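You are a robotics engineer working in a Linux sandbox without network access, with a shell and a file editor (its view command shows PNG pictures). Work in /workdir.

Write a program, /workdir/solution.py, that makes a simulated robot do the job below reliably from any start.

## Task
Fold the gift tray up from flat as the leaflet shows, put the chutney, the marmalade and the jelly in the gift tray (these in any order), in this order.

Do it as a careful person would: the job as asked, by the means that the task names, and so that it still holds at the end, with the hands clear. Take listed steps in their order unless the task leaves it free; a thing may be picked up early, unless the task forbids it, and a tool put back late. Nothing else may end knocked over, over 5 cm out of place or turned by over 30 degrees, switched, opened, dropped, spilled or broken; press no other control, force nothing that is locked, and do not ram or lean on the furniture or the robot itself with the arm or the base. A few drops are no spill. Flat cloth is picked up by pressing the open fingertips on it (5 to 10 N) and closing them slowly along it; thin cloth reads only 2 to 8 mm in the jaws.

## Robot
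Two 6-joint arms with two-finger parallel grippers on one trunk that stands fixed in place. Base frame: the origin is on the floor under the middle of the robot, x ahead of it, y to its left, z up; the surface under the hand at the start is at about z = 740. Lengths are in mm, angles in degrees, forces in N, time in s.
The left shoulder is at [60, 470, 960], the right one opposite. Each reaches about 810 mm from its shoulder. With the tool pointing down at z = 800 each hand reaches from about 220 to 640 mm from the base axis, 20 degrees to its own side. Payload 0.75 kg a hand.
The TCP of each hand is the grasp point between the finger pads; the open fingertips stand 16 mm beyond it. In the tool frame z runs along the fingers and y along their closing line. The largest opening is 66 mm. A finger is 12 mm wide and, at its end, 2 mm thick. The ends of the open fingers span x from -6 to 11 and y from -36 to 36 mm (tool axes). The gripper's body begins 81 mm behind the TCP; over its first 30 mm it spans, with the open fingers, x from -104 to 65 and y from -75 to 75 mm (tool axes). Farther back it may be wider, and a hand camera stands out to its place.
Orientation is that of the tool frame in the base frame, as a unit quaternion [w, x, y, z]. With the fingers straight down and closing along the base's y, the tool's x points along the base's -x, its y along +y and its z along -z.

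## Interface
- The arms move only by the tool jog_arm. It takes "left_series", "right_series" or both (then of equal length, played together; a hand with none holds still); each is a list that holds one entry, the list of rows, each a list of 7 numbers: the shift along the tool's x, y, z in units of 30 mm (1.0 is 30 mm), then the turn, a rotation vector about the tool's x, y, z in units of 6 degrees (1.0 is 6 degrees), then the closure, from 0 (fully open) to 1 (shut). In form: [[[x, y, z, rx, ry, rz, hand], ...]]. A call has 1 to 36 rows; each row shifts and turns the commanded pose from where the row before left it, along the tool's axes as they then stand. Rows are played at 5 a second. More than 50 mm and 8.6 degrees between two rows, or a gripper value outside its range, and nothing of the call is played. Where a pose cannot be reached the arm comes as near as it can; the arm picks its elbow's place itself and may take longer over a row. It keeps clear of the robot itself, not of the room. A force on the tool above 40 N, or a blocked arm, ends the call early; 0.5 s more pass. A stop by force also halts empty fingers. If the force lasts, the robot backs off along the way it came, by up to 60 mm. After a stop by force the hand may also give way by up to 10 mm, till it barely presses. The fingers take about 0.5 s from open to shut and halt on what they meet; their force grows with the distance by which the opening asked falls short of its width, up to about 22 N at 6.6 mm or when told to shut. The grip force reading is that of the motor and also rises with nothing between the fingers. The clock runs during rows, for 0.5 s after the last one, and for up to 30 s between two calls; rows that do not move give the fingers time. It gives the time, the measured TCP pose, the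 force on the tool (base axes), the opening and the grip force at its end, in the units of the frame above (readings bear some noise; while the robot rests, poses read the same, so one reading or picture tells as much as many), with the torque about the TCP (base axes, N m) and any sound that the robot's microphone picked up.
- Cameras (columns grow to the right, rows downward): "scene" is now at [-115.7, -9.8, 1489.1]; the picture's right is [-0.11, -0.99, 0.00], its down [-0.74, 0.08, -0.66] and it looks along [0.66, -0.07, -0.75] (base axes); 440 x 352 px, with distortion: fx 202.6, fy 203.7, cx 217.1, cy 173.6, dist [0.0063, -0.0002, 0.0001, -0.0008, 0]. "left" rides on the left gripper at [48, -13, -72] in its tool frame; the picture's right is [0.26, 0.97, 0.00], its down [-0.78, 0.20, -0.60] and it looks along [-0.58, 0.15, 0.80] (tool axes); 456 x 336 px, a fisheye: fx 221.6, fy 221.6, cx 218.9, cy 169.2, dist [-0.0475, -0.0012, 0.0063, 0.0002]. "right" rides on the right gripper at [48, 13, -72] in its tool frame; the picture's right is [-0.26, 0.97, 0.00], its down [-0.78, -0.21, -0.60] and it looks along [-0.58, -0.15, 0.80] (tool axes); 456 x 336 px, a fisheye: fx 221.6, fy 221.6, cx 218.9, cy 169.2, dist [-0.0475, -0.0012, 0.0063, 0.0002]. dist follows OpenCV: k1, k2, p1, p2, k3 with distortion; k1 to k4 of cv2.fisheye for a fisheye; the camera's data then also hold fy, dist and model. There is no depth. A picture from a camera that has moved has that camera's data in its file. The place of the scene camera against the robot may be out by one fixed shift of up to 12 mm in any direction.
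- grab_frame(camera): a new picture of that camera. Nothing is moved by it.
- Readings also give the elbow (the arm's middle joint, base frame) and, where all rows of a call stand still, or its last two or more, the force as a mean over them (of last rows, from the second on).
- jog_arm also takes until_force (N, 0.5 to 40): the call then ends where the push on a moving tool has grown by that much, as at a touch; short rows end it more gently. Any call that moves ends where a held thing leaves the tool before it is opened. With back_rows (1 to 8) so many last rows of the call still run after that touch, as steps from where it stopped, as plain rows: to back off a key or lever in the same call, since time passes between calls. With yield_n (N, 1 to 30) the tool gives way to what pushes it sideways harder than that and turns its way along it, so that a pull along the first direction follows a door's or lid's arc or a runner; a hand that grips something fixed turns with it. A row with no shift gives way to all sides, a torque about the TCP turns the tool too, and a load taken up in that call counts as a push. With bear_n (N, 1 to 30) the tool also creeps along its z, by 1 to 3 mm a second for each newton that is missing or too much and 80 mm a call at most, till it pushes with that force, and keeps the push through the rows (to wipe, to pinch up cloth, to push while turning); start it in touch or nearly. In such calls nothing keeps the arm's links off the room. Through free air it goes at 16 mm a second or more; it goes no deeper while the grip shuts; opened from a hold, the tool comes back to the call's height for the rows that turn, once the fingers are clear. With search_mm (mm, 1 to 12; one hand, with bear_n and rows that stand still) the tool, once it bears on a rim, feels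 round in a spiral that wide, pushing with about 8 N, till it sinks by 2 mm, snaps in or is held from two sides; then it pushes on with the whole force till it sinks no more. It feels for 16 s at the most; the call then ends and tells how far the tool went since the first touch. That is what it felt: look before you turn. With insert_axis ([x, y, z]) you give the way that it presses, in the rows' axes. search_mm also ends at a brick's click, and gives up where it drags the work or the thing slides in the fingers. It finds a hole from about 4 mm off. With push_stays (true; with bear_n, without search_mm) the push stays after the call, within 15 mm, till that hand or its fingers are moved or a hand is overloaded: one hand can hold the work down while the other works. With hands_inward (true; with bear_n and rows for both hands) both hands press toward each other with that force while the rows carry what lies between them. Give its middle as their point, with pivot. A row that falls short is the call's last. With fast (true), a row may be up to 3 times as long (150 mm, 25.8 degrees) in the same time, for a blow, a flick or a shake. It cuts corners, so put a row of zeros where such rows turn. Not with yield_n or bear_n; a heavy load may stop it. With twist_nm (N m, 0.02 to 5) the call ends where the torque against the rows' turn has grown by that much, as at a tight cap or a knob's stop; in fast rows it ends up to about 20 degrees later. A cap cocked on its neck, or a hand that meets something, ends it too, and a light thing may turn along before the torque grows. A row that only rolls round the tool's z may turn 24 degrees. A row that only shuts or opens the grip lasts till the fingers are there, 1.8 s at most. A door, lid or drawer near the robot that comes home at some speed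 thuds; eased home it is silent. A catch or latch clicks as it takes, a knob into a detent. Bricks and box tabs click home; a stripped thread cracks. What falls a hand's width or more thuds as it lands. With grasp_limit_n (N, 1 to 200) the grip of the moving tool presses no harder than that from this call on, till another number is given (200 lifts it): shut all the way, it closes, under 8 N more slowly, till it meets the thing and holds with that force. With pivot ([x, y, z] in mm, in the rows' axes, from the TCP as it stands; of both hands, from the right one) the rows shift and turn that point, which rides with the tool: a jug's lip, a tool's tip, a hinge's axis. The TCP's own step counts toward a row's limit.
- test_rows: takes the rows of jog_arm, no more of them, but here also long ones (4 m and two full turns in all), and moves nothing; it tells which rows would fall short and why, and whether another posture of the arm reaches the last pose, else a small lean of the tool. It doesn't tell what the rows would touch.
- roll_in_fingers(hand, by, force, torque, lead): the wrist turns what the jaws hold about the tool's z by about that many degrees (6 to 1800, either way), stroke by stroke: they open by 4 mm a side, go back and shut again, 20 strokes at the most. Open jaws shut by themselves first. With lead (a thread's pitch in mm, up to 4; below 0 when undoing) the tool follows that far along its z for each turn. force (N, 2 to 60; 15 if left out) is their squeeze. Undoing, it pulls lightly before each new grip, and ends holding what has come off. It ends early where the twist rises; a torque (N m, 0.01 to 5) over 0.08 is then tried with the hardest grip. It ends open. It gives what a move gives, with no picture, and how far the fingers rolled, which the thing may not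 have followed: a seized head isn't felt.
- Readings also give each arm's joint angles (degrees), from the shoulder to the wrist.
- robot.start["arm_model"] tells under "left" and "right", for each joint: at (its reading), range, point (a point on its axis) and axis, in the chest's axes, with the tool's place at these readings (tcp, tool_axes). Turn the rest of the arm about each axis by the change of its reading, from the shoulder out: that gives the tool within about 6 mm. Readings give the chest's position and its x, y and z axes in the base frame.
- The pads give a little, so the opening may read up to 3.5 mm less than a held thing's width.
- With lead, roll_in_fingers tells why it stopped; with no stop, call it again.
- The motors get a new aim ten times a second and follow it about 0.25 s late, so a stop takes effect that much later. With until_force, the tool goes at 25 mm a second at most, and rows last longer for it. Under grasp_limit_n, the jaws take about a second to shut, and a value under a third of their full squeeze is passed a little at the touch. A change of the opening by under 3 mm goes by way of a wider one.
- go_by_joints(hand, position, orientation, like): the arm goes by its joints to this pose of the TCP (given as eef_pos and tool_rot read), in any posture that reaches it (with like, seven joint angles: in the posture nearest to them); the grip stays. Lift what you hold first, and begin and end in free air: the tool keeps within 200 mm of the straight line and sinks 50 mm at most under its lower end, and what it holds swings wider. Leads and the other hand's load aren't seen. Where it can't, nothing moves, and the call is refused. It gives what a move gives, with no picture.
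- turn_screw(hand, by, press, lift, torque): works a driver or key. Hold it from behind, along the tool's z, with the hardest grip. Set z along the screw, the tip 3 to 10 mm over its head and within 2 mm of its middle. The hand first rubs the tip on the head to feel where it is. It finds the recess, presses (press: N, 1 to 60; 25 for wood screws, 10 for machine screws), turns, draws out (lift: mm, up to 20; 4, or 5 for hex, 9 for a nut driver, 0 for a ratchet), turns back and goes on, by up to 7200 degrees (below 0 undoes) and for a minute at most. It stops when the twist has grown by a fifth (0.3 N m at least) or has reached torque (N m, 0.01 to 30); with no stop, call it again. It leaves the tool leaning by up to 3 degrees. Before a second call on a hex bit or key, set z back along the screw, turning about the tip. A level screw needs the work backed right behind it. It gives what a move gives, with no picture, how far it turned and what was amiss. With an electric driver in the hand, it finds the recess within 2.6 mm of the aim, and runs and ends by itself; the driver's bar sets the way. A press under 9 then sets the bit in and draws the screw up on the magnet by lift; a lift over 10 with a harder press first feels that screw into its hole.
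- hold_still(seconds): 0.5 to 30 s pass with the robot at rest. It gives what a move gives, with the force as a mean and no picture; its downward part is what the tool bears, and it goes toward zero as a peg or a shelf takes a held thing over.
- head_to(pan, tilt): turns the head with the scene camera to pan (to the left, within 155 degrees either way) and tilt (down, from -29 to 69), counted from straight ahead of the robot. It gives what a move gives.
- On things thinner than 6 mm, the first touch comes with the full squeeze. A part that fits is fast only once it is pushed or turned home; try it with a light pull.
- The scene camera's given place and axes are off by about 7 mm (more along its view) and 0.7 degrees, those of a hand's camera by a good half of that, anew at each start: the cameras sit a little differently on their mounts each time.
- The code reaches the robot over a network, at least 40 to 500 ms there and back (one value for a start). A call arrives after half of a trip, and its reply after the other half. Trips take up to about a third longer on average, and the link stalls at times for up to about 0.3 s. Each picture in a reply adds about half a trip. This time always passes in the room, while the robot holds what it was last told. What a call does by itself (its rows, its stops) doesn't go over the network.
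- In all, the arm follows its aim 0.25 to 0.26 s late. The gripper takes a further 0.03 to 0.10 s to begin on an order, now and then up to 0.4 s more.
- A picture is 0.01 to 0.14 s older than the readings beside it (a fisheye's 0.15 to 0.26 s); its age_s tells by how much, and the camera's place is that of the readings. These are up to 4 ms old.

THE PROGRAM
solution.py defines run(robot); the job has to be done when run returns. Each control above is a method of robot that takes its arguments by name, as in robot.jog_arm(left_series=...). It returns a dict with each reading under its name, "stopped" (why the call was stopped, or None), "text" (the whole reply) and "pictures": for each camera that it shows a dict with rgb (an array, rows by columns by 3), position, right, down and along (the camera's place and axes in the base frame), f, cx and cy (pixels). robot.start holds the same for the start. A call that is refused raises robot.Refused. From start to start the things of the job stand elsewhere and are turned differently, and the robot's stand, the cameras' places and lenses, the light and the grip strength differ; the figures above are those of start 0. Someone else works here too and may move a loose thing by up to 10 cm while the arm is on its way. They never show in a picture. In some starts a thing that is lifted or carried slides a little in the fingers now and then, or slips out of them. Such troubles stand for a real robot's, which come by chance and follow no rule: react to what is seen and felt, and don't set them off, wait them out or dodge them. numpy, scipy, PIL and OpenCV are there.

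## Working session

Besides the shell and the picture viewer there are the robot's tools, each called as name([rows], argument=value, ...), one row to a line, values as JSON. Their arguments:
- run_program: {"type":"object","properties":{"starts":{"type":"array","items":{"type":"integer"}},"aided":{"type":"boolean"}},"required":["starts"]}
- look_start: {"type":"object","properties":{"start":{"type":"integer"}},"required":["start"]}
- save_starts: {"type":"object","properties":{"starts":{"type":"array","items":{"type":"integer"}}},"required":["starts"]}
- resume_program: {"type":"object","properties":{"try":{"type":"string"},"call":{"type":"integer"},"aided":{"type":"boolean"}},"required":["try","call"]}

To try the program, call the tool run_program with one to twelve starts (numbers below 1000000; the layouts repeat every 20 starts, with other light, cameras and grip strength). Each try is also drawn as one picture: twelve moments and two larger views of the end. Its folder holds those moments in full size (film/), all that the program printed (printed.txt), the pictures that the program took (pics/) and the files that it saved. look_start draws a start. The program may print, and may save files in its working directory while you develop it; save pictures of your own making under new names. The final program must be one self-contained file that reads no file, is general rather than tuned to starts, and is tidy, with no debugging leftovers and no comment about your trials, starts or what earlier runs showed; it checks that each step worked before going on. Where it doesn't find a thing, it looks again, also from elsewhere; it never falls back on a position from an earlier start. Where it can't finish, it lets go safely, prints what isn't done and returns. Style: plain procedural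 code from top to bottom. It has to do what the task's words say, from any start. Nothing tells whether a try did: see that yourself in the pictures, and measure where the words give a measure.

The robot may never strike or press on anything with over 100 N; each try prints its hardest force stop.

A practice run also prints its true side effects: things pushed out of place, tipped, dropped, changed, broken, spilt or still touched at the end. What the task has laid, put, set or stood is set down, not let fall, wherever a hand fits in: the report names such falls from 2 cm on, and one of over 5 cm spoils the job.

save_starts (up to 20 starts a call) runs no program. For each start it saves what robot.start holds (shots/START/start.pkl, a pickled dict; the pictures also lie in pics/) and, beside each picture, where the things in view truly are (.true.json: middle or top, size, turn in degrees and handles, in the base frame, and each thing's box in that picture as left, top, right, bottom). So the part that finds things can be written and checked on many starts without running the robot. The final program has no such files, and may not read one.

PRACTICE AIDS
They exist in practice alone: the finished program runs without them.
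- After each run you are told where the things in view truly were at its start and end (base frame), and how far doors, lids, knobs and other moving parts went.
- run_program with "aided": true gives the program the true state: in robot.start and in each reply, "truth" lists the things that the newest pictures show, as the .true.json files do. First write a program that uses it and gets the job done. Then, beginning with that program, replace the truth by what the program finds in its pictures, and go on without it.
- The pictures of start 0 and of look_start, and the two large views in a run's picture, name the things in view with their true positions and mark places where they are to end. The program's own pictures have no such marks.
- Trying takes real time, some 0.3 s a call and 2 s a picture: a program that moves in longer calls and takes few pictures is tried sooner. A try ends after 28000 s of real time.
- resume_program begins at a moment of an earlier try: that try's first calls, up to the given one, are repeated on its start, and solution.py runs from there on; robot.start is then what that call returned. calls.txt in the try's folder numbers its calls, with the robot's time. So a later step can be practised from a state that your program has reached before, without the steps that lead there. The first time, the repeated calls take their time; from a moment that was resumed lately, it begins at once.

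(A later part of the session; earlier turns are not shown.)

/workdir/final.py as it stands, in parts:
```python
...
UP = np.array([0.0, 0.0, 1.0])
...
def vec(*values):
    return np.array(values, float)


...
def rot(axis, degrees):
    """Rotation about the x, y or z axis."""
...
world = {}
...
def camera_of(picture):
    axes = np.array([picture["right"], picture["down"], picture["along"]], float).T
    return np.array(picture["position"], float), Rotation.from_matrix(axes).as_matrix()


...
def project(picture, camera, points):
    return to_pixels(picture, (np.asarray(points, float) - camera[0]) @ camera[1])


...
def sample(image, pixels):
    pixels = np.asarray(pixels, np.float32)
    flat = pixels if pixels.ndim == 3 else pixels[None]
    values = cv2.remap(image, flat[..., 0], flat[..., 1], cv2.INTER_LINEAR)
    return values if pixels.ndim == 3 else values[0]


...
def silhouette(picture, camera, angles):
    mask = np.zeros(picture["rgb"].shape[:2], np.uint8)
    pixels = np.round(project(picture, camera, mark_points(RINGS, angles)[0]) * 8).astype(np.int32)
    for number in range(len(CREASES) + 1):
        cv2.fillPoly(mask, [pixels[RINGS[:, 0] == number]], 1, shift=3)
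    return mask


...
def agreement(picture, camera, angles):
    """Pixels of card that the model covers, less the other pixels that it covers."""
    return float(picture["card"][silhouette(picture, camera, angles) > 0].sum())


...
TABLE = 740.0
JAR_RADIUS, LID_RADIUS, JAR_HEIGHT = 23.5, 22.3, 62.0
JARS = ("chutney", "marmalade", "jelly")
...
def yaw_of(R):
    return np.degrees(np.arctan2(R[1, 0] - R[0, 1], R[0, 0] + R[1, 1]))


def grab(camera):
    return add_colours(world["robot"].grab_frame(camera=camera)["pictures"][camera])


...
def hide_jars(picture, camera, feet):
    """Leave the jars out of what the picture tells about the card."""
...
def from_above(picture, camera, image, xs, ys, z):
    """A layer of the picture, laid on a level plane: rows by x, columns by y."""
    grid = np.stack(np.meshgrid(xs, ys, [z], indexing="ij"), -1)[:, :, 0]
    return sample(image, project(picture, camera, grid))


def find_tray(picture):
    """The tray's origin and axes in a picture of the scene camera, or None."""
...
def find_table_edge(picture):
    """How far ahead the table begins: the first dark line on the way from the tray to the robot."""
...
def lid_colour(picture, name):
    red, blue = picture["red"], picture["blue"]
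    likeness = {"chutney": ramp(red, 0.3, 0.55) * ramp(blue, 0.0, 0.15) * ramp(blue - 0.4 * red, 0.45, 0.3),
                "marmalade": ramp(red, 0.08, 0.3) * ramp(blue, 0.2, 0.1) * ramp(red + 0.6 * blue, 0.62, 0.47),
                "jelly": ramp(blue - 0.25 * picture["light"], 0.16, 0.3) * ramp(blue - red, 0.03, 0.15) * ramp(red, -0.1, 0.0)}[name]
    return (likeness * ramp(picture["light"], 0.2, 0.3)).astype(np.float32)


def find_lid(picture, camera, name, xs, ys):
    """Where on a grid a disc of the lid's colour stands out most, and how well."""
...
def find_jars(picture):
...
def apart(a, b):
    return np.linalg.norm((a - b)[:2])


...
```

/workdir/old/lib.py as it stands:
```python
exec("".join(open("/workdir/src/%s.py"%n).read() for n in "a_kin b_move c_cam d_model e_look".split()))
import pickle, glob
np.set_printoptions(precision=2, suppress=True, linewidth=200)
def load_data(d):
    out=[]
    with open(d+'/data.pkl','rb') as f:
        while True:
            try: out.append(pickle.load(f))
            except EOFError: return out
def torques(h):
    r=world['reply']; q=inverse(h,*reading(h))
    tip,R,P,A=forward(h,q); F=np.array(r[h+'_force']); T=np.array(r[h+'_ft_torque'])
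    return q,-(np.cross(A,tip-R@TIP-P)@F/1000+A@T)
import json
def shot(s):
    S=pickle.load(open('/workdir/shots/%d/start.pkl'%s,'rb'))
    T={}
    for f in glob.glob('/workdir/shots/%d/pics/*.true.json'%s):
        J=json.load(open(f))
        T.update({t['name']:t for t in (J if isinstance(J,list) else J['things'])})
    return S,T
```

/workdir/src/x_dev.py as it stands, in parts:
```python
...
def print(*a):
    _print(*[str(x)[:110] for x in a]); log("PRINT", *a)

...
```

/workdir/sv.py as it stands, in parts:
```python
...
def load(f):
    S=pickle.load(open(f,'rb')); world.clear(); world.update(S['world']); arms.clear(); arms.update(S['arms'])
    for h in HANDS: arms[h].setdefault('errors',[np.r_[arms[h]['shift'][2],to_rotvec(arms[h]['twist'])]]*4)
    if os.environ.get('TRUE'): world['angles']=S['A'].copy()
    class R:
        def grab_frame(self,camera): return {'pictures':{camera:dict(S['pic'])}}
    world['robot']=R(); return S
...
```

```bash
cd /workdir && cat src/i_fold.py src/j_main.py src/x_dev.py; cat lib.py ed.py sv.py
```

```text
def pad_at(x, y, z, side, R):
    """Where the open left hand has to be for the finger on that side of the tray to be at this point."""
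    return at(x, y, z) + 33 * side * R[:, 1]


def finger_beside_edge(side, y, R, force):
    """Set the open left hand down with its outer finger on the table, just outside a long edge of the card."""
    hover("left", pad_at(104 * side, y, 70, side, R), R)
    move("left", to(pad_at(112 * side, y, 15, side, R), step=12), to(rows=2))
    look("left", close=True)
    touch("left", pad_at(109 * side, y, 0, side, R), force)


def loosen_wall(sx):
    """Break a long wall's crease: pin the wall down and lift the rest of the card by the opposite edge."""
    y = 0 if sx > 0 else 70
    hold("right", 69 * sx, y - 30, 18, lean_x=6 if sx > 0 else -12)
    R = within_reach("left", at(-80 * sx, y, 0), facing(90, -7 * sx))
    finger_beside_edge(-sx, y, R, 5)
    inward = sx * world["axes"][:, 0]

    def edge(a, push, **pace):
        c, s = np.cos(np.radians(a)), np.sin(np.radians(a))
        force = push[0] * (c * inward - s * UP) + push[1] * (s * inward + c * UP)
        return to(pad_at(sx * (HALF_WIDTH - 163 * c), y, 163 * s, -sx, R), push=force, **pace)

    move_both({"left": [edge(0, (5, -5), rows=4), edge(0, (7, -2.5), rows=6), edge(0, (7, -1), rows=3)],
               "right": [to(push=-18 * UP - 3 * inward, rows=10)]})
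    move("left", edge(2, (7, 0.3), step=1.5), edge(6, (7, 0.6), step=3), *[edge(a, (6.5 + sx, 1.3), step=4) for a in (13, 25, 42)], to())
    move("left", *[edge(a, (2.7, 1.2), step=6) for a in (33, 25, 18, 12)])
    move_both({"left": [to(push=0 * UP, rows=2), to(pad_at(-114 * sx, y, 22, -sx, R), rows=4)], "right": [to(push=-18 * UP, rows=2)]})
    expect(("wall", sx), 9)


def raise_wall(sx):
    """Sweep a long wall up and far over the floor, so that it springs back to upright."""
    hold("right", -2 * sx, -20, 20)
    R = within_reach("left", at(80 * sx, 55, 0), facing(90, 13, 22) if sx > 0 else facing(65, -13, 10))
    first = max(9, angle("wall", sx))
    finger_beside_edge(sx, 55, R, 2)
    inward, overlap = -sx * world["axes"][:, 0], min(11, WALL * np.sin(np.radians(first)))

    def sweep(a, effort=1, rows=1):
        c, s = np.cos(np.radians(a)), np.sin(np.radians(a))
        out, z = (WALL * c + 1.5 * s - overlap / 3, WALL * s - overlap) if a < 72 else (35 * c + 1.5 * s, 35 * s - 1.5 * c)
        force = (4.5 + 0.35 * max(0, a - 127)) * (s * inward + c * UP)
        return to(pad_at(sx * (HALF_WIDTH + out), 55, z, sx, R), push=effort * force + 3 * max(0, 1 - a / 50) * inward, rows=rows)

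    angles = np.r_[np.arange(first, 100, 6), np.arange(100, 164, 3), 163, 163]
    move("left", to(sweep(first)["tip"] - 8 * inward, push=0 * UP, rows=2, step=10), sweep(first, 0, rows=4))
    move_both({"left": [sweep(a) for a in angles],
               "right": [to(push=-22 * UP - 4 * np.sin(np.radians(max(a, 90))) * min(1, a / 50) * inward) for a in angles]})
    move("left", *[sweep(a, 0) for a in np.linspace(160, 90, 6)], to(pad_at(sx * (HALF_WIDTH + 17), 55, 40, sx, R)))
    expect(("wall", sx), 85)
    expect(("ear", sx, -1), -36, -36)


def fold_ears(hand):
    """Sweep the two ears at the hand's end far in, so that they spring back to lie across the end."""
    sy = SIDE[hand]
    hold(OTHER[hand], 0, -20 * sy, 15)
    hover(hand, *over_end(hand))

    def sweep(sx, a, z=9, clear=0, step=8):
        along, off, lean = [np.interp(a, [-50, 0, 45, 90, 130, 170], values)
                            for values in ([40, 43, 42, 38, 34, 30], [12, 7, 8, 13, 17, 11], [3, 14, 16, 6, 0, 0])]
        c, s = np.cos(np.radians(a)), np.sin(np.radians(a))
        tip = at(sx * (62 - along * s + (off + clear) * c), sy * (EAR_CREASE + along * c + (off + clear) * s), z)
        return to(tip, within_reach(hand, tip, facing(0, sx * lean, sy * lean)), 0, step=step)

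    for sx in (1, -1):
        if not ear_is_in(sx, sy):
            move(hand, sweep(sx, -50, 80, 8, 30), sweep(sx, -50, 9, 8, 12))
            move(hand, *[sweep(sx, a) for a in np.linspace(-50, 172, 21)], to())
            move(hand, *[sweep(sx, a) for a in np.linspace(156, 90, 5)], sweep(sx, 80, 80, 0, 12))
            expect(("ear", sx, sy), 88)
            # The sweep presses the long wall outward; nudge it upright again.
            R = within_reach(hand, at(88 * sx, 100 * sy, 35), facing(0))
            move(hand, *[to(at(x * sx, 100 * sy, z), R, step=step) for x, z, step in ((90, 70, 25), (90, 35, 12), (66, 35, 5), (66, 35, 5), (80, 40, 8), (80, 80, 15))])


def ear_is_in(sx, sy):
    return angle("ear", sx, sy) > 70


def loosen_end(hand):
    """Break an end wall's crease: take the near wall and tip the tray up on that end."""
    sy = SIDE[hand]
    hover(hand, at(-35, 130 * sy, 90), facing(-90 * sy))
    grip, R, pivot = at(-59.5, 78 * sy, 7), facing(-90 * sy, 0, -10 * sy), at(0, HALF_LENGTH * sy, 0)
    move(hand, to(at(-63, 74 * sy, 64), R, 30, step=12), to(), to(grip, step=12), to(gap=0, rows=4), to(rows=2))

    def tip_up(a):
        turn = from_rotvec(-sy * np.radians(a) * world["axes"][:, 0])
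        return to(pivot + turn @ (grip - pivot) + 7 * UP * min(1, a / 12), turn @ R)

    move(hand, *[tip_up(a) for a in np.linspace(0, 50, 13)], to())
    move(hand, *[tip_up(a) for a in np.linspace(50, 0, 11)], to(rows=2), to(gap=30, rows=3), to(at(-63, 74 * sy, 65), step=15))
    expect(("outer", sy), 20)


def roll_end(hand):
    """Push the end wall up, roll the inner wall over the ears, pinch the two and push the tabs into their slots."""
    sy = SIDE[hand]
    hold(OTHER[hand], 0, -10 * sy, 16, lean_y=28)
    hover(hand, *over_end(hand))
    R, inward = facing(0), -sy * world["axes"][:, 1]
    rest = vec(*[angle(name, sy) for name in END])

    def finger(out, z, gap=66, push=0 * UP, **pace):
        """A leg for the finger nearer to the tray's middle."""
        return to(at(0, sy * (HALF_LENGTH + out + gap / 2), z), R, gap, push, **pace)

    def on_inner_wall(angles, along, off=CARD / 2):
        turns = np.radians(np.cumsum(angles))
        return [WALL, RIM, along] @ np.c_[np.cos(turns), np.sin(turns)] + [off * np.sin(turns[2]), CARD / 2 - off * np.cos(turns[2])]

    if rest[1] < 20:
        move(hand, finger(108, 75, 20, step=15), finger(108, 14, 20, step=12))
        touch(hand, finger(108, 0, 20)["tip"], 0)
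        legs = [finger(*on_inner_wall([a, min(5, a / 5), min(5, a / 5)], INNER + 1) + [6.6, -14], 20 if a < 45 else 66,
                       inward * min(3, 1.2 / np.sin(np.radians(a))), step=8) for a in np.linspace(10, 90, 17)]
    else:
        legs = [finger(on_inner_wall(rest, 26, 16)[0], 100), finger(*on_inner_wall(rest, 26, 16), step=12),
                *[finger(*on_inner_wall([a, rest[1] + 16, rest[2]], 26), 66, inward - 2 * UP, step=5) for a in (rest[0] + 12, 76, 90)]]
    for out, z, gap, push in ((-24, 68, 66, inward), (-24, 52, 46, -4 * UP), (-25, 40, 35, -3 * UP), (-26, 32, 28, -4 * UP), (-26, 12, 28, -4 * UP)):
        if z < legs[-1]["tip"][2] - TABLE - 5:
            legs.append(finger(out, z, gap, push, step=4.5))
    move(hand, *legs, to())
    world["clicks"] = 0
    for gap in (6.5, 5, 3):
        # Closing on the way up lifts the tabs over the floor; sliding down pinched drags them into the slots.
        move(hand, finger(-20, 17, 22, 2 * UP, rows=2), finger(-14, 22, 16, 4 * UP, rows=2), finger(-8, 26, 10, 4 * UP, rows=2), to())
        move(hand, to(gap=gap, push=0 * UP), to(rows=2))
        move(hand, finger(-3 - gap / 2, 12, gap, -12 * UP, rows=6), to(rows=2))
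        rest_at(hand, finger(-3 - gap / 2, in_tray(true_pose(hand)[0])[2], gap)["tip"])
        move(hand, to(push=0 * UP, rows=2), finger(-23, 16, 28, rows=3), finger(-25, 12, 28))
        if world["clicks"]:
            break
    move(hand, finger(-20, 60, 28, step=12))
    expect(("outer", sy), *([90, 90, 90] if world["clicks"] else [50, 54, 45]))


def seat_end(hand):
    """Press on the rim over both tabs, so that they are home."""
    sy = SIDE[hand]
    R = within_reach(hand, at(0, 112 * sy, WALL), facing(-90 * sy))
    hover(hand, at(0, 115 * sy, 75), R)
    move(hand, to(at(0, 115 * sy, 56), step=7))
    settle(hand)
    move(hand, to(at(0, 115 * sy, 47), step=4), to(at(0, 115 * sy, 43), push=-18 * UP, rows=4), to(rows=2), to(at(0, 115 * sy, 60), push=0 * UP, rows=4))
    world["seated"].add(sy)


def attempt(what, step):
    """Try a step till it tells that it is done, looking round before each try."""
    for tries in range(6):
        try:
            if tries:
                let_go()
            look_round()
            if step(tries):
                return
            print(f"{what}: not done yet")
        except (Trouble, world["robot"].Refused) as trouble:
            print(f"{what}: {trouble}")
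    let_go()
    raise Trouble(f"could not {what}")


def fold(what, action, hand, creases, is_done):
    """One step of the folding, checked by measuring these creases with this hand's camera."""
    def step(tries):
        make_room()
        if tries:
            inspect(hand, creases)
        if not is_done():
            action()
            inspect(hand, creases)
        return is_done()

    if not is_done():
        attempt(what, step)


def fold_tray():
    walls = [("wall", sx) for sx in SIGNS]
    for sx, name in ((1, "far"), (-1, "near")):
        fold(f"loosen the {name} wall", lambda: loosen_wall(sx), "left", walls, lambda: angle("wall", sx) > 7)
    for sx, name in ((1, "far"), (-1, "near")):
        fold(f"raise the {name} wall", lambda: raise_wall(sx), "left", walls, lambda: angle("wall", sx) > 75)
    for hand, sy in SIDE.items():
        ears = [("ear", sx, sy) for sx in SIGNS]
        fold(f"fold the {hand} ears in", lambda: fold_ears(hand), hand, walls + ears, lambda: all(ear_is_in(sx, sy) for sx in SIGNS))
    for hand, sy in SIDE.items():
        end = [(name, sy) for name in END]
        fold(f"loosen the {hand} end", lambda: loosen_end(hand), hand, end[:1], lambda: angle("outer", sy) > 11)
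        fold(f"roll the {hand} end in", lambda: roll_end(hand), hand, end, lambda: angle("outer", sy) > 78)
        fold(f"seat the {hand} end", lambda: seat_end(hand), hand, end, lambda: sy in world["seated"] and angle("outer", sy) > 78)


def pack_jars():
    for _ in range(3):
        right, middle, left = sorted(JARS, key=lambda name: in_tray(world["jars"][name])[1])
        for name, y in ((middle, 0), (right, -66), (left, 66)):
            if not is_packed(name):
                attempt(f"put the {name} in", lambda tries: pack(name, y))
        look_round()
        if all(is_packed(name) for name in JARS):
            return
    raise Trouble("the jars do not stay in the tray")


def begin(robot):
    world.update(robot=robot, reply=robot.start, angles=np.zeros(len(CREASES)), jars={}, seated=set(), clicks=0)
    for hand in HANDS:
        arms[hand] = {"bias": np.zeros(6), "gap": 66.0, "shift": np.zeros(3), "twist": np.eye(3), "errors": [np.zeros(4)]}
        calibrate_camera(hand, add_colours(robot.start["pictures"][hand]))
    for hand in HANDS:
        take_stock(hand)


def run(robot):
    try:
        begin(robot)
        fold_tray()
        pack_jars()
        print("The tray is folded and holds the three jars.")
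    except (Trouble, robot.Refused) as trouble:
        undone = ["folding the tray"] * (len(world["seated"]) < 2)
        undone += [f"putting the {name} in" for name in JARS if name not in world["jars"] or not is_packed(name)]
        print(f"Stopped: {trouble}. Not done: {', '.join(undone)}.")


# ---- dev helpers
import pickle, time, sys, copy, traceback
np.set_printoptions(precision=1, suppress=True, linewidth=200)
LOG = open("log.txt", "w")
DEV = {"n": 0, "snaps": 0, "A": np.zeros(12), "told": np.zeros(12), "T": {}, "flip": None}
NAMES = "N F nr nl fr fl Ro Rr Ri Lo Lr Li".split()
def log(*a): _print(*a, file=LOG, flush=True)
_print = print
def print(*a):
    _print(*[str(x)[:110] for x in a]); log("PRINT", *a)

def take_truth(r):
    T = {t["name"]: t for t in r.get("truth", []) or []}
    DEV["T"].update(T)
    if "gift tray" in T and DEV["flip"] is None: DEV["flip"] = np.sin(np.radians(T["gift tray"]["yaw"])) < 0
    N, F, L, R = ("front", "back", "left", "right") if DEV["flip"] else ("back", "front", "right", "left")
    for i, k in enumerate(CREASES):
        if k[0] == "wall": n = (N if k[1] < 0 else F) + " wall"
        elif k[0] == "ear": n = (R if k[2] < 0 else L) + " " + (N if k[1] < 0 else F) + " ear"
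        else: n = (R if k[1] < 0 else L) + {"outer": " outer wall", "rim": " wall top", "inner": " inner wall"}[k[0]]
        if "gift tray " + n in T: DEV["A"][i] = T["gift tray " + n]["now"]

def changed():
    A, told = DEV["A"], DEV["told"]
    s = " ".join("%s=%.0f" % (n, a) for n, a, b in zip(NAMES, A, told) if abs(a - b) > 1.4)
    DEV["told"] = np.where(abs(A - told) > 1.4, A, told)
    g = DEV["T"].get("gift tray")
    if g:
        p = np.r_[g["centre"][:2], g["yaw"] % 180 - 90]
        if np.abs(p - DEV.get("p", 0)).max() > 2: DEV["p"] = p; s += " @%s" % p.round().astype(int)
    for n in JARS:
        j = DEV["T"].get(n)
        if j:
            p = np.r_[j["centre"], j.get("tilt") or 0]
            if np.abs(p - DEV.get(n, 0)).max() > 2: DEV[n] = p; s += " %s%s" % (n[:3], p.round().astype(int))
    return s

def caller():
    f = sys._getframe(2)
    while f.f_code.co_name in ("move", "move_both", "command", "jaws", "grab", "call"): f = f.f_back
    return "%s:%d" % (f.f_code.co_name, f.f_lineno - f.f_code.co_firstlineno)

class Counter:
    def __init__(self, robot): self.r = robot; self.start = robot.start; self.Refused = robot.Refused
    def __getattr__(self, name):
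        def call(**k):
            DEV["n"] += 1
            r = getattr(self.r, name)(**k)
            take_truth(r)
            if name == "grab_frame":
                DEV["snaps"] += 1
                pickle.dump({"pic": r["pictures"][k["camera"]], "cam": k["camera"], "T": DEV["T"], "A": DEV["A"], "arms": arms, "by": caller(), "args": DEV.get("args"),
                             "world": {a: ({x: y for x, y in b.items() if x != "pictures"} if a == "reply" else b) for a, b in world.items() if a != "robot"}}, open("snap_%03d.pkl" % DEV["snaps"], "wb"))
                return r
            with open("data.pkl", "ab") as f: pickle.dump(({a: v for a, v in r.items() if a not in ("pictures",)}, arms), f)
            s = ""
            for h in HANDS:
                if (h + "_series" in k or k.get("hand") == h) and "origin" in world:
                    old, world["reply"] = world["reply"], r
                    s += " %s%s e%s w%.0f" % (h[0], in_tray(true_pose(h)[0]).round().astype(int), ((true_pose(h)[0] - arms[h]["goal"][0]) @ world["axes"]).round().astype(int), r[h + "_width"])
                    world["reply"] = old
            known = ("clock", "left_", "right_", "chest", "head pan", "stops so far", "left joints allow", "right joints allow")
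            extra = [l[:110] for l in r["text"].split("\n") if l and not l.startswith(known)]
            log(re.sub(r"\[ ", "[", re.sub(" +", " ", "#%d %s%s | %s %s" % (DEV["n"], caller(), s, changed(), "!! %s" % extra if extra else ""))))
            return r
        return call

_look, _look_at_jar, _survey, _attempt, _begin, _run, _touch = look, look_at_jar, survey, attempt, begin, run, touch
def tray_err():
    g = DEV["T"].get("gift tray")
    est = np.r_[world["origin"][:2], yaw_of(world["axes"])]
    return "err%s" % (est - np.r_[g["centre"][:2], g["yaw"] % 180 - 90]).round().astype(int) if g else "at%s" % est.round().astype(int)
def look(hand, creases=(), close=False):
    DEV["args"] = (creases, close)
    try: F = _look(hand, creases, close)
    except Trouble:
        log("  look", DEV["snaps"], hand, "FAILED"); raise
    log("  look", DEV["snaps"], hand[0], "%d %.2f" % (F["good"], F["share"]), tray_err(), "dz%.1f" % arms[hand]["shift"][2], "tw", np.degrees(to_rotvec(arms[hand]["twist"]))[:2],
        " ".join("%s=%.0f(%.0f)" % (n, a, b) for n, a, b, k in zip(NAMES, world["angles"], DEV["A"], CREASES) if k in creases or DEV["T"] and abs(a - b) > 12))
    return F
def look_at_jar(hand, name):
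    DEV["args"] = name
    try: d = _look_at_jar(hand, name)
    except Trouble:
        log("  jar", DEV["snaps"], hand, name, "FAILED"); raise
    j = DEV["T"].get(name)
    log("  jar", DEV["snaps"], hand[0], name, "moved %.1f" % d, "err", (world["jars"][name][:2] - (j["centre"][:2] if j else 0)).round(), "dz%.1f" % arms[hand]["shift"][2])
    return d
def survey():
    _survey()
    log("  survey", DEV["snaps"], tray_err(), "edge %d" % world["edge"], *[(world["jars"][n][:2] - (DEV["T"][n]["centre"][:2] if n in DEV["T"] else 0)).round().astype(int) for n in JARS], changed())
def touch(hand, tip, force):
    z = arms[hand]["shift"][2]; _touch(hand, tip, force); log("  touch", hand[0], "%.1f" % (z - arms[hand]["shift"][2]))
class Enough(Exception): pass
def attempt(what, step):
    if STOP and what.startswith(STOP): 
        pickle.dump(({k: v for k, v in world.items() if k != "robot"}, arms, DEV), open("stage%d.pkl" % DEV["n"], "wb")); log("== stop call", DEV["n"]); raise Enough()
    pickle.dump(({k: v for k, v in world.items() if k != "robot"}, arms, DEV), open("stage%d.pkl" % DEV["n"], "wb"))
    log("==", what, "call", DEV["n"], "t=%d" % world["reply"]["clock"])
    _attempt(what, step)
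def begin(robot):
    if not RESUME:
        take_truth(robot.start); return _begin(robot)
    w, a, d = pickle.load(open("/workdir/runs/%s/stage%d.pkl" % RESUME, "rb"))
    world.update(w); arms.update(a); DEV.update(d); world["robot"] = robot
def run(robot):
    try: _run(Counter(robot))
    except Enough: pass
    except Exception: log(traceback.format_exc()); raise
    log("END t=%d" % world["reply"]["clock"], " ".join("%s=%.0f" % x for x in zip(NAMES, DEV["A"])))
exec("".join(open("/workdir/src/%s.py"%n).read() for n in "a_kin b_move c_cam d_model e_look f_hands g_jars h_room i_fold j_main".split()))
import pickle, glob
np.set_printoptions(precision=2, suppress=True, linewidth=200)
def load_data(d):
    out=[]
    with open(d+'/data.pkl','rb') as f:
        while True:
            try: out.append(pickle.load(f))
            except EOFError: return out
def torques(h):
    r=world['reply']; q=inverse(h,*reading(h))
    tip,R,P,A=forward(h,q); F=np.array(r[h+'_force']); T=np.array(r[h+'_ft_torque'])
    return q,-(np.cross(A,tip-R@TIP-P)@F/1000+A@T)
import json
def shot(s):
    S=pickle.load(open('/workdir/shots/%d/start.pkl'%s,'rb'))
    T={}
    for f in glob.glob('/workdir/shots/%d/pics/*.true.json'%s):
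        J=json.load(open(f))
        T.update({t['name']:t for t in (J if isinstance(J,list) else J['things'])})
    return S,T
def sub(f,old,new):
    p='/workdir/src/%s.py'%f; s=open(p).read(); assert s.count(old)>=1,(f,old); open(p,'w').write(s.replace(old,new))
def redef(f,name,new):
    import re
    p='/workdir/src/%s.py'%f; s=open(p).read(); i=s.index('\ndef %s('%name)+1
    m=re.search(r'\n\n\n(?=\S)',s[i:]); j=i+m.start()+1 if m else len(s)
    s=s[:i]+new.strip('\n')+'\n'+s[j:] if new else s[:i-2]+s[j:]
    open(p,'w').write(s)
from lib import *
import sys,os
def load(f):
    S=pickle.load(open(f,'rb')); world.clear(); world.update(S['world']); arms.clear(); arms.update(S['arms'])
    for h in HANDS: arms[h].setdefault('errors',[np.r_[arms[h]['shift'][2],to_rotvec(arms[h]['twist'])]]*4)
    if os.environ.get('TRUE'): world['angles']=S['A'].copy()
    class R:
        def grab_frame(self,camera): return {'pictures':{camera:dict(S['pic'])}}
    world['robot']=R(); return S
def draw(f,scale=1):
    S=load(f); h=S['cam']; P=S['pic']; im=cv2.resize(P['rgb'][...,::-1],None,fx=scale,fy=scale,interpolation=cv2.INTER_CUBIC); txt=''
    def poly(px,c): cv2.polylines(im,[np.round(((px+.5)*scale-.5)*8).astype('i4')],True,c,1,cv2.LINE_AA,3)
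    if not os.environ.get('RAW'):
      try:
        if h=='scene': cam=camera_of(P)
        elif isinstance(S['args'],str):
            look_at_jar(h,S['args']); cam=hand_camera(h)
            for z in (0,62): poly(project(P,cam,[world['jars'][S['args']]+z*UP+JAR_RADIUS*rot('z',a)[0] for a in range(0,360,10)]),(0,255,0))
        else:
            F=look(h,*S['args']); txt='%d %.2f'%(F['good'],F['share'])
            px=project(P,F['camera'],mark_points(RINGS,F['angles'])[0])
            for n in range(13): poly(px[RINGS[:,0]==n],(0,160,0))
      except Trouble as t: txt='FAIL'
    if h!='scene': im=im[::-1,::-1].copy()
    cv2.putText(im,f.split('_')[1][5:-5]+' '+f[-7:-4]+h[0]+' '+txt,(4,14),0,0.5,(255,255,0),1)
    return im
if __name__=='__main__':
    # sv.py cols scale run:start:n,n,n ...
    cols,scale=int(sys.argv[1]),float(sys.argv[2]); ims=[]
    for a in sys.argv[3:]:
        r,s,ns=a.split(':')
        ims+=[cv2.resize(draw('runs/%03d_start%s/snap_%03d.pkl'%(int(r),s,int(n)),scale),(int(456*scale),int(336*scale))) for n in ns.split(',')]
    while len(ims)%cols: ims.append(ims[0]*0)
    cv2.imwrite('v/a.png',np.vstack([np.hstack(ims[i:i+cols]) for i in range(0,len(ims),cols)]))
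```

```bash
cd /workdir && grep -n "==\|PRINT" runs/037_start1/log.txt | cut -c1-120; tail -40 runs/037_start1/log.txt | cut -c1-140; ls runs/037_start1 | tail -30 | tr '\n' ' '
```

```text
3:== loosen the far wall call 2 t=2
63:== loosen the near wall call 55 t=144
104:== raise the far wall call 91 t=245
127:== raise the near wall call 111 t=302
150:== fold the left ears in call 131 t=357
171:== fold the right ears in call 150 t=429
192:== loosen the left end call 169 t=501
202:== roll the left end in call 178 t=532
235:== seat the left end call 208 t=616
247:== loosen the right end call 219 t=642
257:PRINT loosen the right end: not done yet
275:== roll the right end in call 245 t=716
300:== seat the right end call 267 t=785
312:== put the jelly in call 278 t=812
331:== put the marmalade in call 296 t=852
352:== put the chutney in call 316 t=890
357:PRINT put the chutney in: the tray or a jar is not to be seen
368:PRINT put the chutney in: the tray or a jar is not to be seen
379:PRINT put the chutney in: the tray or a jar is not to be seen
390:PRINT put the chutney in: the tray or a jar is not to be seen
401:PRINT put the chutney in: the tray or a jar is not to be seen
412:PRINT put the chutney in: the tray or a jar is not to be seen
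419:PRINT Stopped: could not put the chutney in. Not done: putting the chutney in.
#354 let_go:5 l[-94 439 220] e[0 0 0] w66 | 
#355 take_stock:6 r[-130 -420 223] e[0 0 0] w66 | 
#356 let_go:5 r[-129 -420 223] e[0 0 0] w66 | 
#357 let_go:7 l[-94 439 220] e[0 -1 0] w66 | 
#358 let_go:7 r[-131 -421 224] e[-1 0 0] w66 | 
#359 look_round:1 l[-93 439 218] e[0 0 -2] w66 r[-129 -419 220] e[0 1 0] w66 | 
#361 survey:4 | 
#363 survey:4 | 
#365 survey:4 | 
PRINT put the chutney in: the tray or a jar is not to be seen
#367 take_stock:6 l[-92 440 219] e[0 0 0] w66 | 
#368 let_go:5 l[-92 440 219] e[0 0 0] w66 | 
#369 take_stock:6 r[-130 -420 218] e[0 0 0] w66 | 
#370 let_go:5 r[-130 -420 218] e[0 0 0] w66 | 
#371 let_go:7 l[-92 439 219] e[0 0 0] w66 | 
#372 let_go:7 r[-131 -420 219] e[-1 0 1] w66 | 
#373 look_round:1 l[-93 440 220] e[-1 0 0] w66 r[-127 -420 225] e[2 -1 5] w66 | 
#375 survey:4 | 
#377 survey:4 | 
#379 survey:4 | 
PRINT put the chutney in: the tray or a jar is not to be seen
#381 take_stock:6 l[-93 441 219] e[0 0 0] w66 | 
#382 let_go:5 l[-93 441 220] e[0 0 0] w66 | 
#383 take_stock:6 r[-125 -419 227] e[0 0 0] w66 | 
#384 let_go:5 r[-125 -420 227] e[0 0 0] w66 | 
#385 let_go:7 l[-93 440 220] e[0 -1 0] w66 | 
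#386 let_go:7 r[-126 -420 228] e[-1 0 0] w66 | 
#387 look_round:1 l[-93 440 219] e[0 0 -1] w66 r[-129 -419 220] e[0 0 0] w66 | 
#389 survey:4 | 
#391 survey:4 | 
#393 survey:4 | 
PRINT put the chutney in: the tray or a jar is not to be seen
#395 take_stock:6 l[-92 440 220] e[0 0 0] w66 | 
#396 let_go:5 l[-92 440 220] e[0 0 0] w66 | 
#397 take_stock:6 r[-130 -419 218] e[0 0 0] w66 | 
#398 let_go:5 r[-130 -419 218] e[0 0 0] w66 | 
#399 let_go:7 l[-92 439 220] e[0 0 0] w66 | 
#400 let_go:7 r[-131 -419 219] e[-1 0 0] w66 | 
PRINT Stopped: could not put the chutney in. Not done: putting the chutney in.
END t=993 N=89 F=86 nr=90 nl=90 fr=90 fl=90 Ro=89 Rr=89 Ri=90 Lo=89 Lr=88 Li=91
snap_085.pkl snap_086.pkl snap_087.pkl snap_088.pkl snap_089.pkl snap_090.pkl snap_091.pkl snap_092.pkl snap_093.pkl snap_094.pkl snap_095.pkl snap_096.pkl snap_097.pkl snap_098.pkl solution.py stage111.pkl stage131.pkl stage150.pkl stage169.pkl stage178.pkl stage2.pkl stage208.pkl stage219.pkl stage245.pkl stage267.pkl stage278.pkl stage296.pkl stage316.pkl stage55.pkl stage91.pkl 
```

```bash
cd /workdir && cat > t9.py <<'E'
# replay all scene snaps: tray + jars detection against the truth
from sv import *
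import sys
pat=sys.argv[1:] or ['03[4-9]_*']
n=bad=0
for p in pat:
  for d in sorted(glob.glob('runs/'+p)):
    for f in sorted(glob.glob(d+'/snap_*.pkl')):
        S=pickle.load(open(f,'rb'))
        if S['cam']!='scene' or 'gift tray' not in S['T']: continue
        load(f); P=grab('scene'); T=S['T']; n+=1
        t=find_tray(P); g=T['gift tray']; msg=''
        if t is None: msg+=' NOTRAY'
        else:
            e=np.r_[t[0][:2]-g['centre'][:2],yaw_of(t[1])-(g['yaw']%180-90)]
            if np.hypot(*e[:2])>30 or abs(e[2])>5: msg+=' tray%s'%e.round()
            if 'origin' not in world: world.update(origin=t[0],axes=t[1])
            world.setdefault('edge',find_table_edge(P))
        F=find_jars(P)
        for j in JARS:
            if j not in F: msg+=' NO '+j
            elif j in T and apart(F[j],np.array(T[j]['centre']))>32: msg+=' %s%s'%(j,(F[j]-T[j]['centre'])[:2].round())
        if msg: bad+=1; print(f[5:],msg)
print(bad,'of',n)
E
python3 t9.py
```

```text
037_start1/snap_075.pkl  NOTRAY
037_start1/snap_076.pkl  NOTRAY
037_start1/snap_077.pkl  NOTRAY chutney[ -78. -287.]
037_start1/snap_078.pkl  NOTRAY
037_start1/snap_079.pkl  NOTRAY
037_start1/snap_080.pkl  NOTRAY
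037_start1/snap_081.pkl  NOTRAY chutney[ -78. -284.]
037_start1/snap_082.pkl  NOTRAY
037_start1/snap_083.pkl  NOTRAY
037_start1/snap_084.pkl  NOTRAY
037_start1/snap_085.pkl  NOTRAY chutney[ -78. -284.]
037_start1/snap_086.pkl  NOTRAY
037_start1/snap_087.pkl  NOTRAY
037_start1/snap_088.pkl  NOTRAY
037_start1/snap_089.pkl  NOTRAY chutney[ -78. -284.]
037_start1/snap_090.pkl  NOTRAY
037_start1/snap_091.pkl  NOTRAY
037_start1/snap_092.pkl  NOTRAY
037_start1/snap_093.pkl  NOTRAY chutney[ -72. -321.]
037_start1/snap_094.pkl  NOTRAY
037_start1/snap_095.pkl  NOTRAY
037_start1/snap_096.pkl  NOTRAY
037_start1/snap_097.pkl  NOTRAY chutney[ -78. -284.]
037_start1/snap_098.pkl  NOTRAY
037_start8/snap_069.pkl  NOTRAY
037_start8/snap_070.pkl  NOTRAY
037_start8/snap_071.pkl  NOTRAY
27 of 129
```

```bash
cd /workdir && cat > sc.py <<'E'
from sv import *
import sys
ims=[]
for a in sys.argv[1:]:
    r,s,n=a.split(':'); S=load('runs/%03d_start%s/snap_%03d.pkl'%(int(r),s,int(n))); P=grab('scene')
    im=P['rgb'][...,::-1].copy(); m=cv2.cvtColor(((P['card']+1)*127).astype('u1'),cv2.COLOR_GRAY2BGR)
    ims.append(np.vstack([cv2.resize(x[90:290,60:380],None,fx=1.7,fy=1.7,interpolation=cv2.INTER_CUBIC) for x in (im,m)]))
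cv2.imwrite('v/a.png',np.hstack(ims))
E
python3 sc.py 37:1:76 37:1:77 37:8:69
```

```text
(no output)
```

View /workdir/v/a.png

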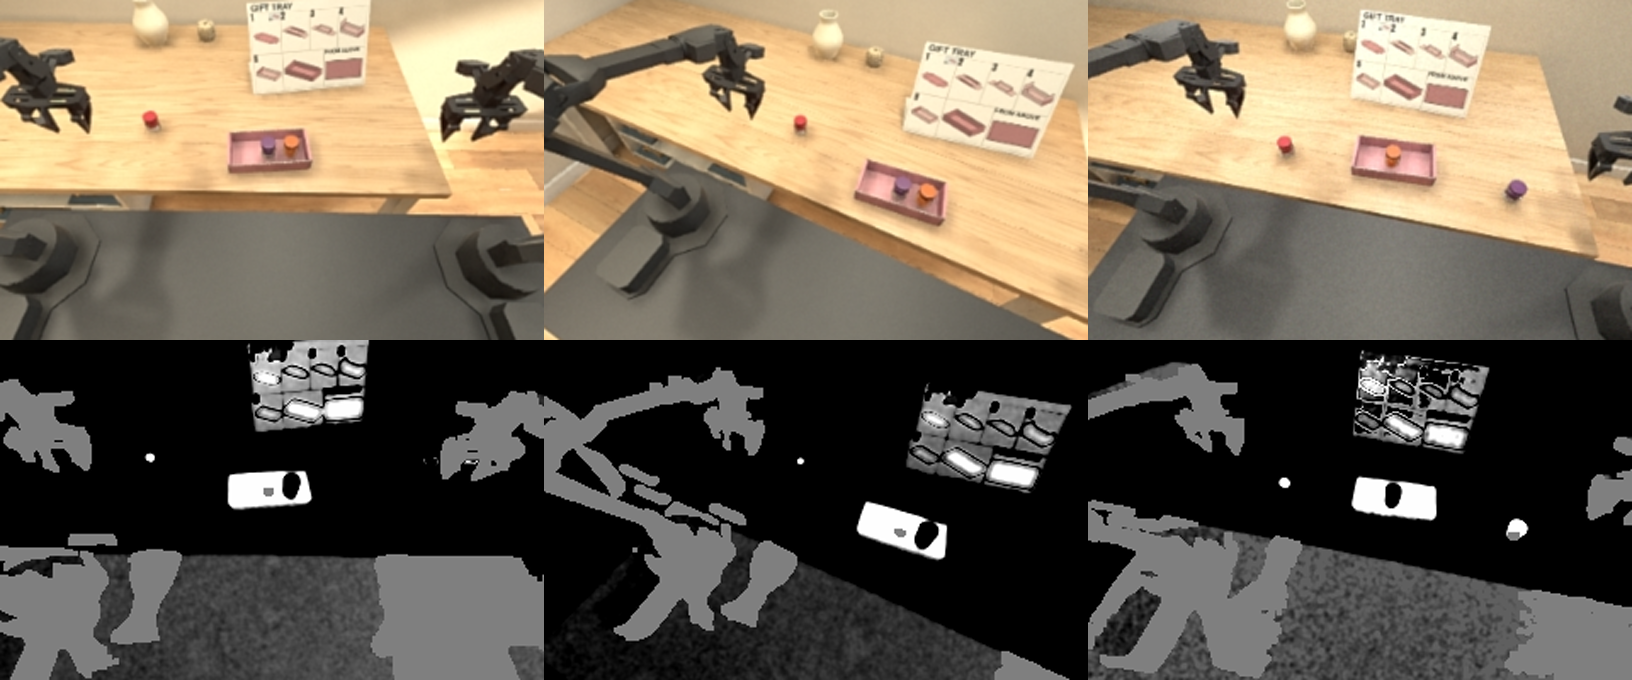

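```bash
cd /workdir && cat > t10.py <<'E'
from sv import *
import lib
for f in ['runs/037_start1/snap_076.pkl','runs/037_start8/snap_069.pkl']:
    load(f); P=grab('scene')
    old=lib.search_place
    def sp(*a):
        c=old(*a); print('  sp',agreement(P,c,world['angles']),silhouette(P,c,world['angles']).sum(),c[0]); return c
    lib.search_place=sp
    print(find_tray(P),world['angles']); lib.search_place=old
E
python3 t10.py
```

```text
  sp 410.9933166503906 1185 [-544.98   54.77  743.6 ]
  sp 418.12066650390625 1177 [-543.13   39.25  743.6 ]
  sp 146.1820526123047 697 [-902.28  266.84  743.6 ]
  sp 239.7407684326172 695 [-942.4   201.08  743.6 ]
None [88.06 84.35 85.   90.   90.   90.   90.   90.   90.   90.   90.   90.  ]
  sp 515.1649169921875 1193 [-528.6    44.66  744.  ]
  sp 512.55322265625 1195 [-520.55   69.15  744.  ]
  sp 103.87117767333984 766 [-847.61  152.79  744.  ]
  sp 102.60518646240234 776 [-850.23    8.65  744.  ]
None [88.38 85.82 85.   90.   90.   90.   90.   90.   90.   90.   90.   90.  ]
```

```bash
cd /workdir && cat > t10.py <<'E'
from sv import *
import lib,sys
# per jar: score near truth, best score elsewhere
def scores(P,name,true):
    xs,ys=np.arange(world["edge"] - 15, 760, 3.0), np.arange(-620, 620, 3.0); camera=camera_of(P)
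    colour = from_above(P, camera, lid_colour(P, name), xs, ys, TABLE + JAR_HEIGHT)
    n = int(45 / (xs[1] - xs[0]))
    x, y = np.mgrid[-n:n + 1, -n:n + 1] * (xs[1] - xs[0])
    spots = [np.hypot(x, y) < LID_RADIUS] + [np.hypot(x - 37 * np.cos(a), y - 37 * np.sin(a)) < 8 for a in np.arange(12) * np.pi / 6]
    disc, *ring = [cv2.filter2D(colour, -1, spot / spot.sum()) for spot in spots]
    score = disc - np.maximum(np.mean(ring, 0), np.minimum(ring[:6], ring[6:]).max(0))
    near=np.hypot(xs[:,None]-true[0],ys[None]-true[1])<35
    return score[near].max(),score[~near].max()
for d in sorted(glob.glob('runs/03[4-9]_*')):
    R=[]
    for f in sorted(glob.glob(d+'/snap_*.pkl')):
        S=pickle.load(open(f,'rb'))
        if S['cam']!='scene' or 'edge' not in S['world']: continue
        load(f); P=grab('scene'); r=[]
        for j in ("jelly", "chutney", "marmalade"):
            c=np.array(S['T'][j]['centre']); r+=scores(P,j,c); hide_jars(P,camera_of(P),[vec(c[0],c[1],TABLE)])
        R.append(r)
    if R: R=np.array(R); print(d[5:],len(R),'min true',R[:,::2].min(0),'max false',R[:,1::2].max(0))
E
python3 t10.py
```

```text
034_start7 2 min true [0.87 0.89 0.76] max false [0.43 0.68 0.68]
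035_start7 5 min true [0.87 0.86 0.76] max false [0.42 0.7  0.69]
036_start11 1 min true [0.89 0.93 0.79] max false [0.32 0.13 0.71]
036_start7 1 min true [0.89 0.88 0.76] max false [0.34 0.69 0.69]
037_start1 41 min true [0.49 0.5  0.61] max false [0.2  0.58 0.58]
037_start14 21 min true [0.57 0.66 0.79] max false [0.52 0.55 0.62]
037_start16 5 min true [0.9  0.84 0.76] max false [0.13 0.35 0.59]
037_start2 5 min true [0.92 0.93 0.79] max false [0.39 0.12 0.62]
037_start4 19 min true [0.49 0.67 0.76] max false [0.73 0.52 0.79]
037_start8 21 min true [0.75 0.58 0.73] max false [0.26 0.59 0.59]
```

```bash
cd /workdir && cat > t11.py <<'E'
exec(open('t10.py').read().split('for d in')[0].replace("return score[near].max(),score[~near].max()","i,j=np.unravel_index(np.argmax(score*~near),score.shape); return score[near].max(),score[i,j],vec(xs[i],ys[j],TABLE+JAR_HEIGHT)"))
tiles=[]
for d in sorted(glob.glob('runs/03[4-9]_*')):
    seen=set()
    for f in sorted(glob.glob(d+'/snap_*.pkl')):
        S=pickle.load(open(f,'rb'))
        if S['cam']!='scene' or 'edge' not in S['world']: continue
        load(f); P=grab('scene'); r=[]
        for j in ("jelly", "chutney", "marmalade"):
            c=np.array(S['T'][j]['centre']); t,fs,p=scores(P,j,c); hide_jars(P,camera_of(P),[vec(c[0],c[1],TABLE)])
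            key=(j,int(p[0]//80),int(p[1]//80))
            if fs>0.5 and key not in seen:
                seen.add(key); u,v=project(P,camera_of(P),p)
                im=cv2.resize(cv2.getRectSubPix(P['rgb'][...,::-1].copy(),(50,40),(u,v)),None,fx=4,fy=4,interpolation=cv2.INTER_CUBIC)
                cv2.circle(im,(100,80),22,(0,255,0),1); cv2.putText(im,'%s %s %.2f/%.2f'%(d[14:],j[:3],fs,t),(2,14),0,0.5,(255,0,0),1); cv2.putText(im,'%d %d'%(p[0],p[1]),(2,154),0,0.5,(255,0,0),1); tiles.append(im)
print(len(tiles)); tiles=tiles[-32:]
while len(tiles)%8: tiles.append(tiles[0]*0)
cv2.imwrite('v/a.png',np.vstack([np.hstack(tiles[i:i+8]) for i in range(0,len(tiles),8)]))
E
python3 t11.py
```

```text
35
```

View /workdir/v/a.png

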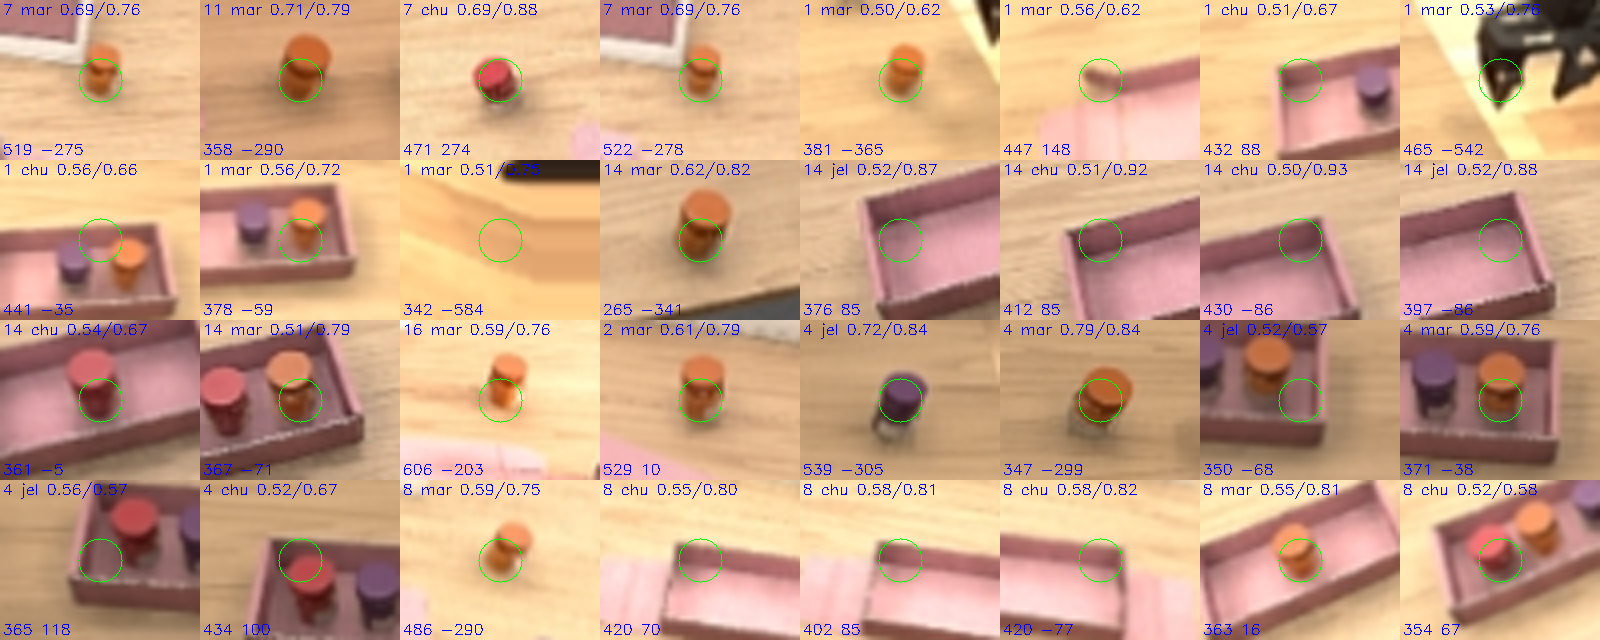

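```bash
cd /workdir && cat > t12.py <<'E'
exec(open('t11.py').read().split('tiles=[]')[0])
for d in sorted(glob.glob('runs/037_*')):
    D={j:([],[]) for j in JARS}
    for f in sorted(glob.glob(d+'/snap_*.pkl')):
        S=pickle.load(open(f,'rb'))
        if S['cam']!='scene' or 'edge' not in S['world']: continue
        load(f); P=grab('scene'); cam=camera_of(P); L=P['light'].copy()
        def col(p):
            px=project(P,cam,[p+10*rot('z',a)[0] for a in range(0,360,45)]); return [np.median(sample(x.astype('f4'),px)) for x in (P['red'],P['blue'],L)]
        for j in ("jelly", "chutney", "marmalade"):
            c=np.array(S['T'][j]['centre']); t,fs,p=scores(P,j,c)
            ft,_=find_lid(P,cam,j,c[0]+np.arange(-30,31,3.),c[1]+np.arange(-30,31,3.)) if 0 else find_lid(P,cam,j,c[0]+np.arange(-60,61,3.),c[1]+np.arange(-60,61,3.))
            D[j][0].append(col(ft+62*UP))
            if fs>0.4 and apart(p,c)>50: D[j][1].append(col(p))
            hide_jars(P,cam,[vec(c[0],c[1],TABLE)])
    for j in JARS:
        a,b=map(np.array,D[j]); print(d[9:],j[:3],'true',a.min(0),a.max(0),'false',*((b.min(0),b.max(0)) if len(b) else ()))
E
python3 t12.py
```

```text
start1 chu true [1.21 0.18 0.87] [1.36 0.34 0.94] false [0.46 0.25 0.56] [0.56 0.32 0.71]
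start1 mar true [ 0.58 -0.65  0.91] [ 0.66 -0.28  0.98] false [ 0.27 -0.28  0.3 ] [0.36 0.01 0.92]
start1 jel true [0.3  0.58 0.55] [0.39 0.73 0.66] false
start14 chu true [0.75 0.42 0.9 ] [0.89 0.45 0.94] false [0.45 0.46 0.52] [0.52 0.5  0.61]
start14 mar true [ 0.43 -0.45  0.93] [ 0.62 -0.08  0.98] false
start14 jel true [0.18 0.82 0.54] [0.37 1.02 0.63] false [0.23 0.44 0.63] [0.25 0.47 0.73]
start16 chu true [1.33 0.45 0.92] [1.34 0.46 0.92] false
start16 mar true [ 0.54 -0.28  0.96] [ 0.55 -0.26  0.97] false [ 0.59 -0.62  0.76] [ 0.6  -0.6   0.77]
start16 jel true [0.55 0.98 0.66] [0.55 0.99 0.67] false
start2 chu true [1.39 0.52 0.92] [1.4  0.53 0.92] false
start2 mar true [ 0.55 -0.32  0.95] [ 0.56 -0.31  0.95] false
start2 jel true [0.35 0.99 0.56] [0.35 1.   0.56] false
start4 chu true [1.1  0.51 0.86] [1.42 0.55 0.9 ] false
start4 mar true [ 0.55 -0.66  0.87] [ 0.67 -0.28  0.94] false
start4 jel true [0.29 0.93 0.52] [0.34 1.   0.59] false [0.21 0.46 0.62] [0.23 0.47 0.69]
start8 chu true [0.96 0.25 0.77] [1.21 0.39 0.97] false [0.51 0.26 0.61] [0.58 0.34 0.74]
start8 mar true [ 0.5  -0.31  0.96] [ 0.58 -0.24  1.01] false [ 0.56 -0.89  0.68] [ 0.66 -0.7   0.71]
start8 jel true [0.3  0.69 0.59] [0.46 0.87 0.67] false
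```

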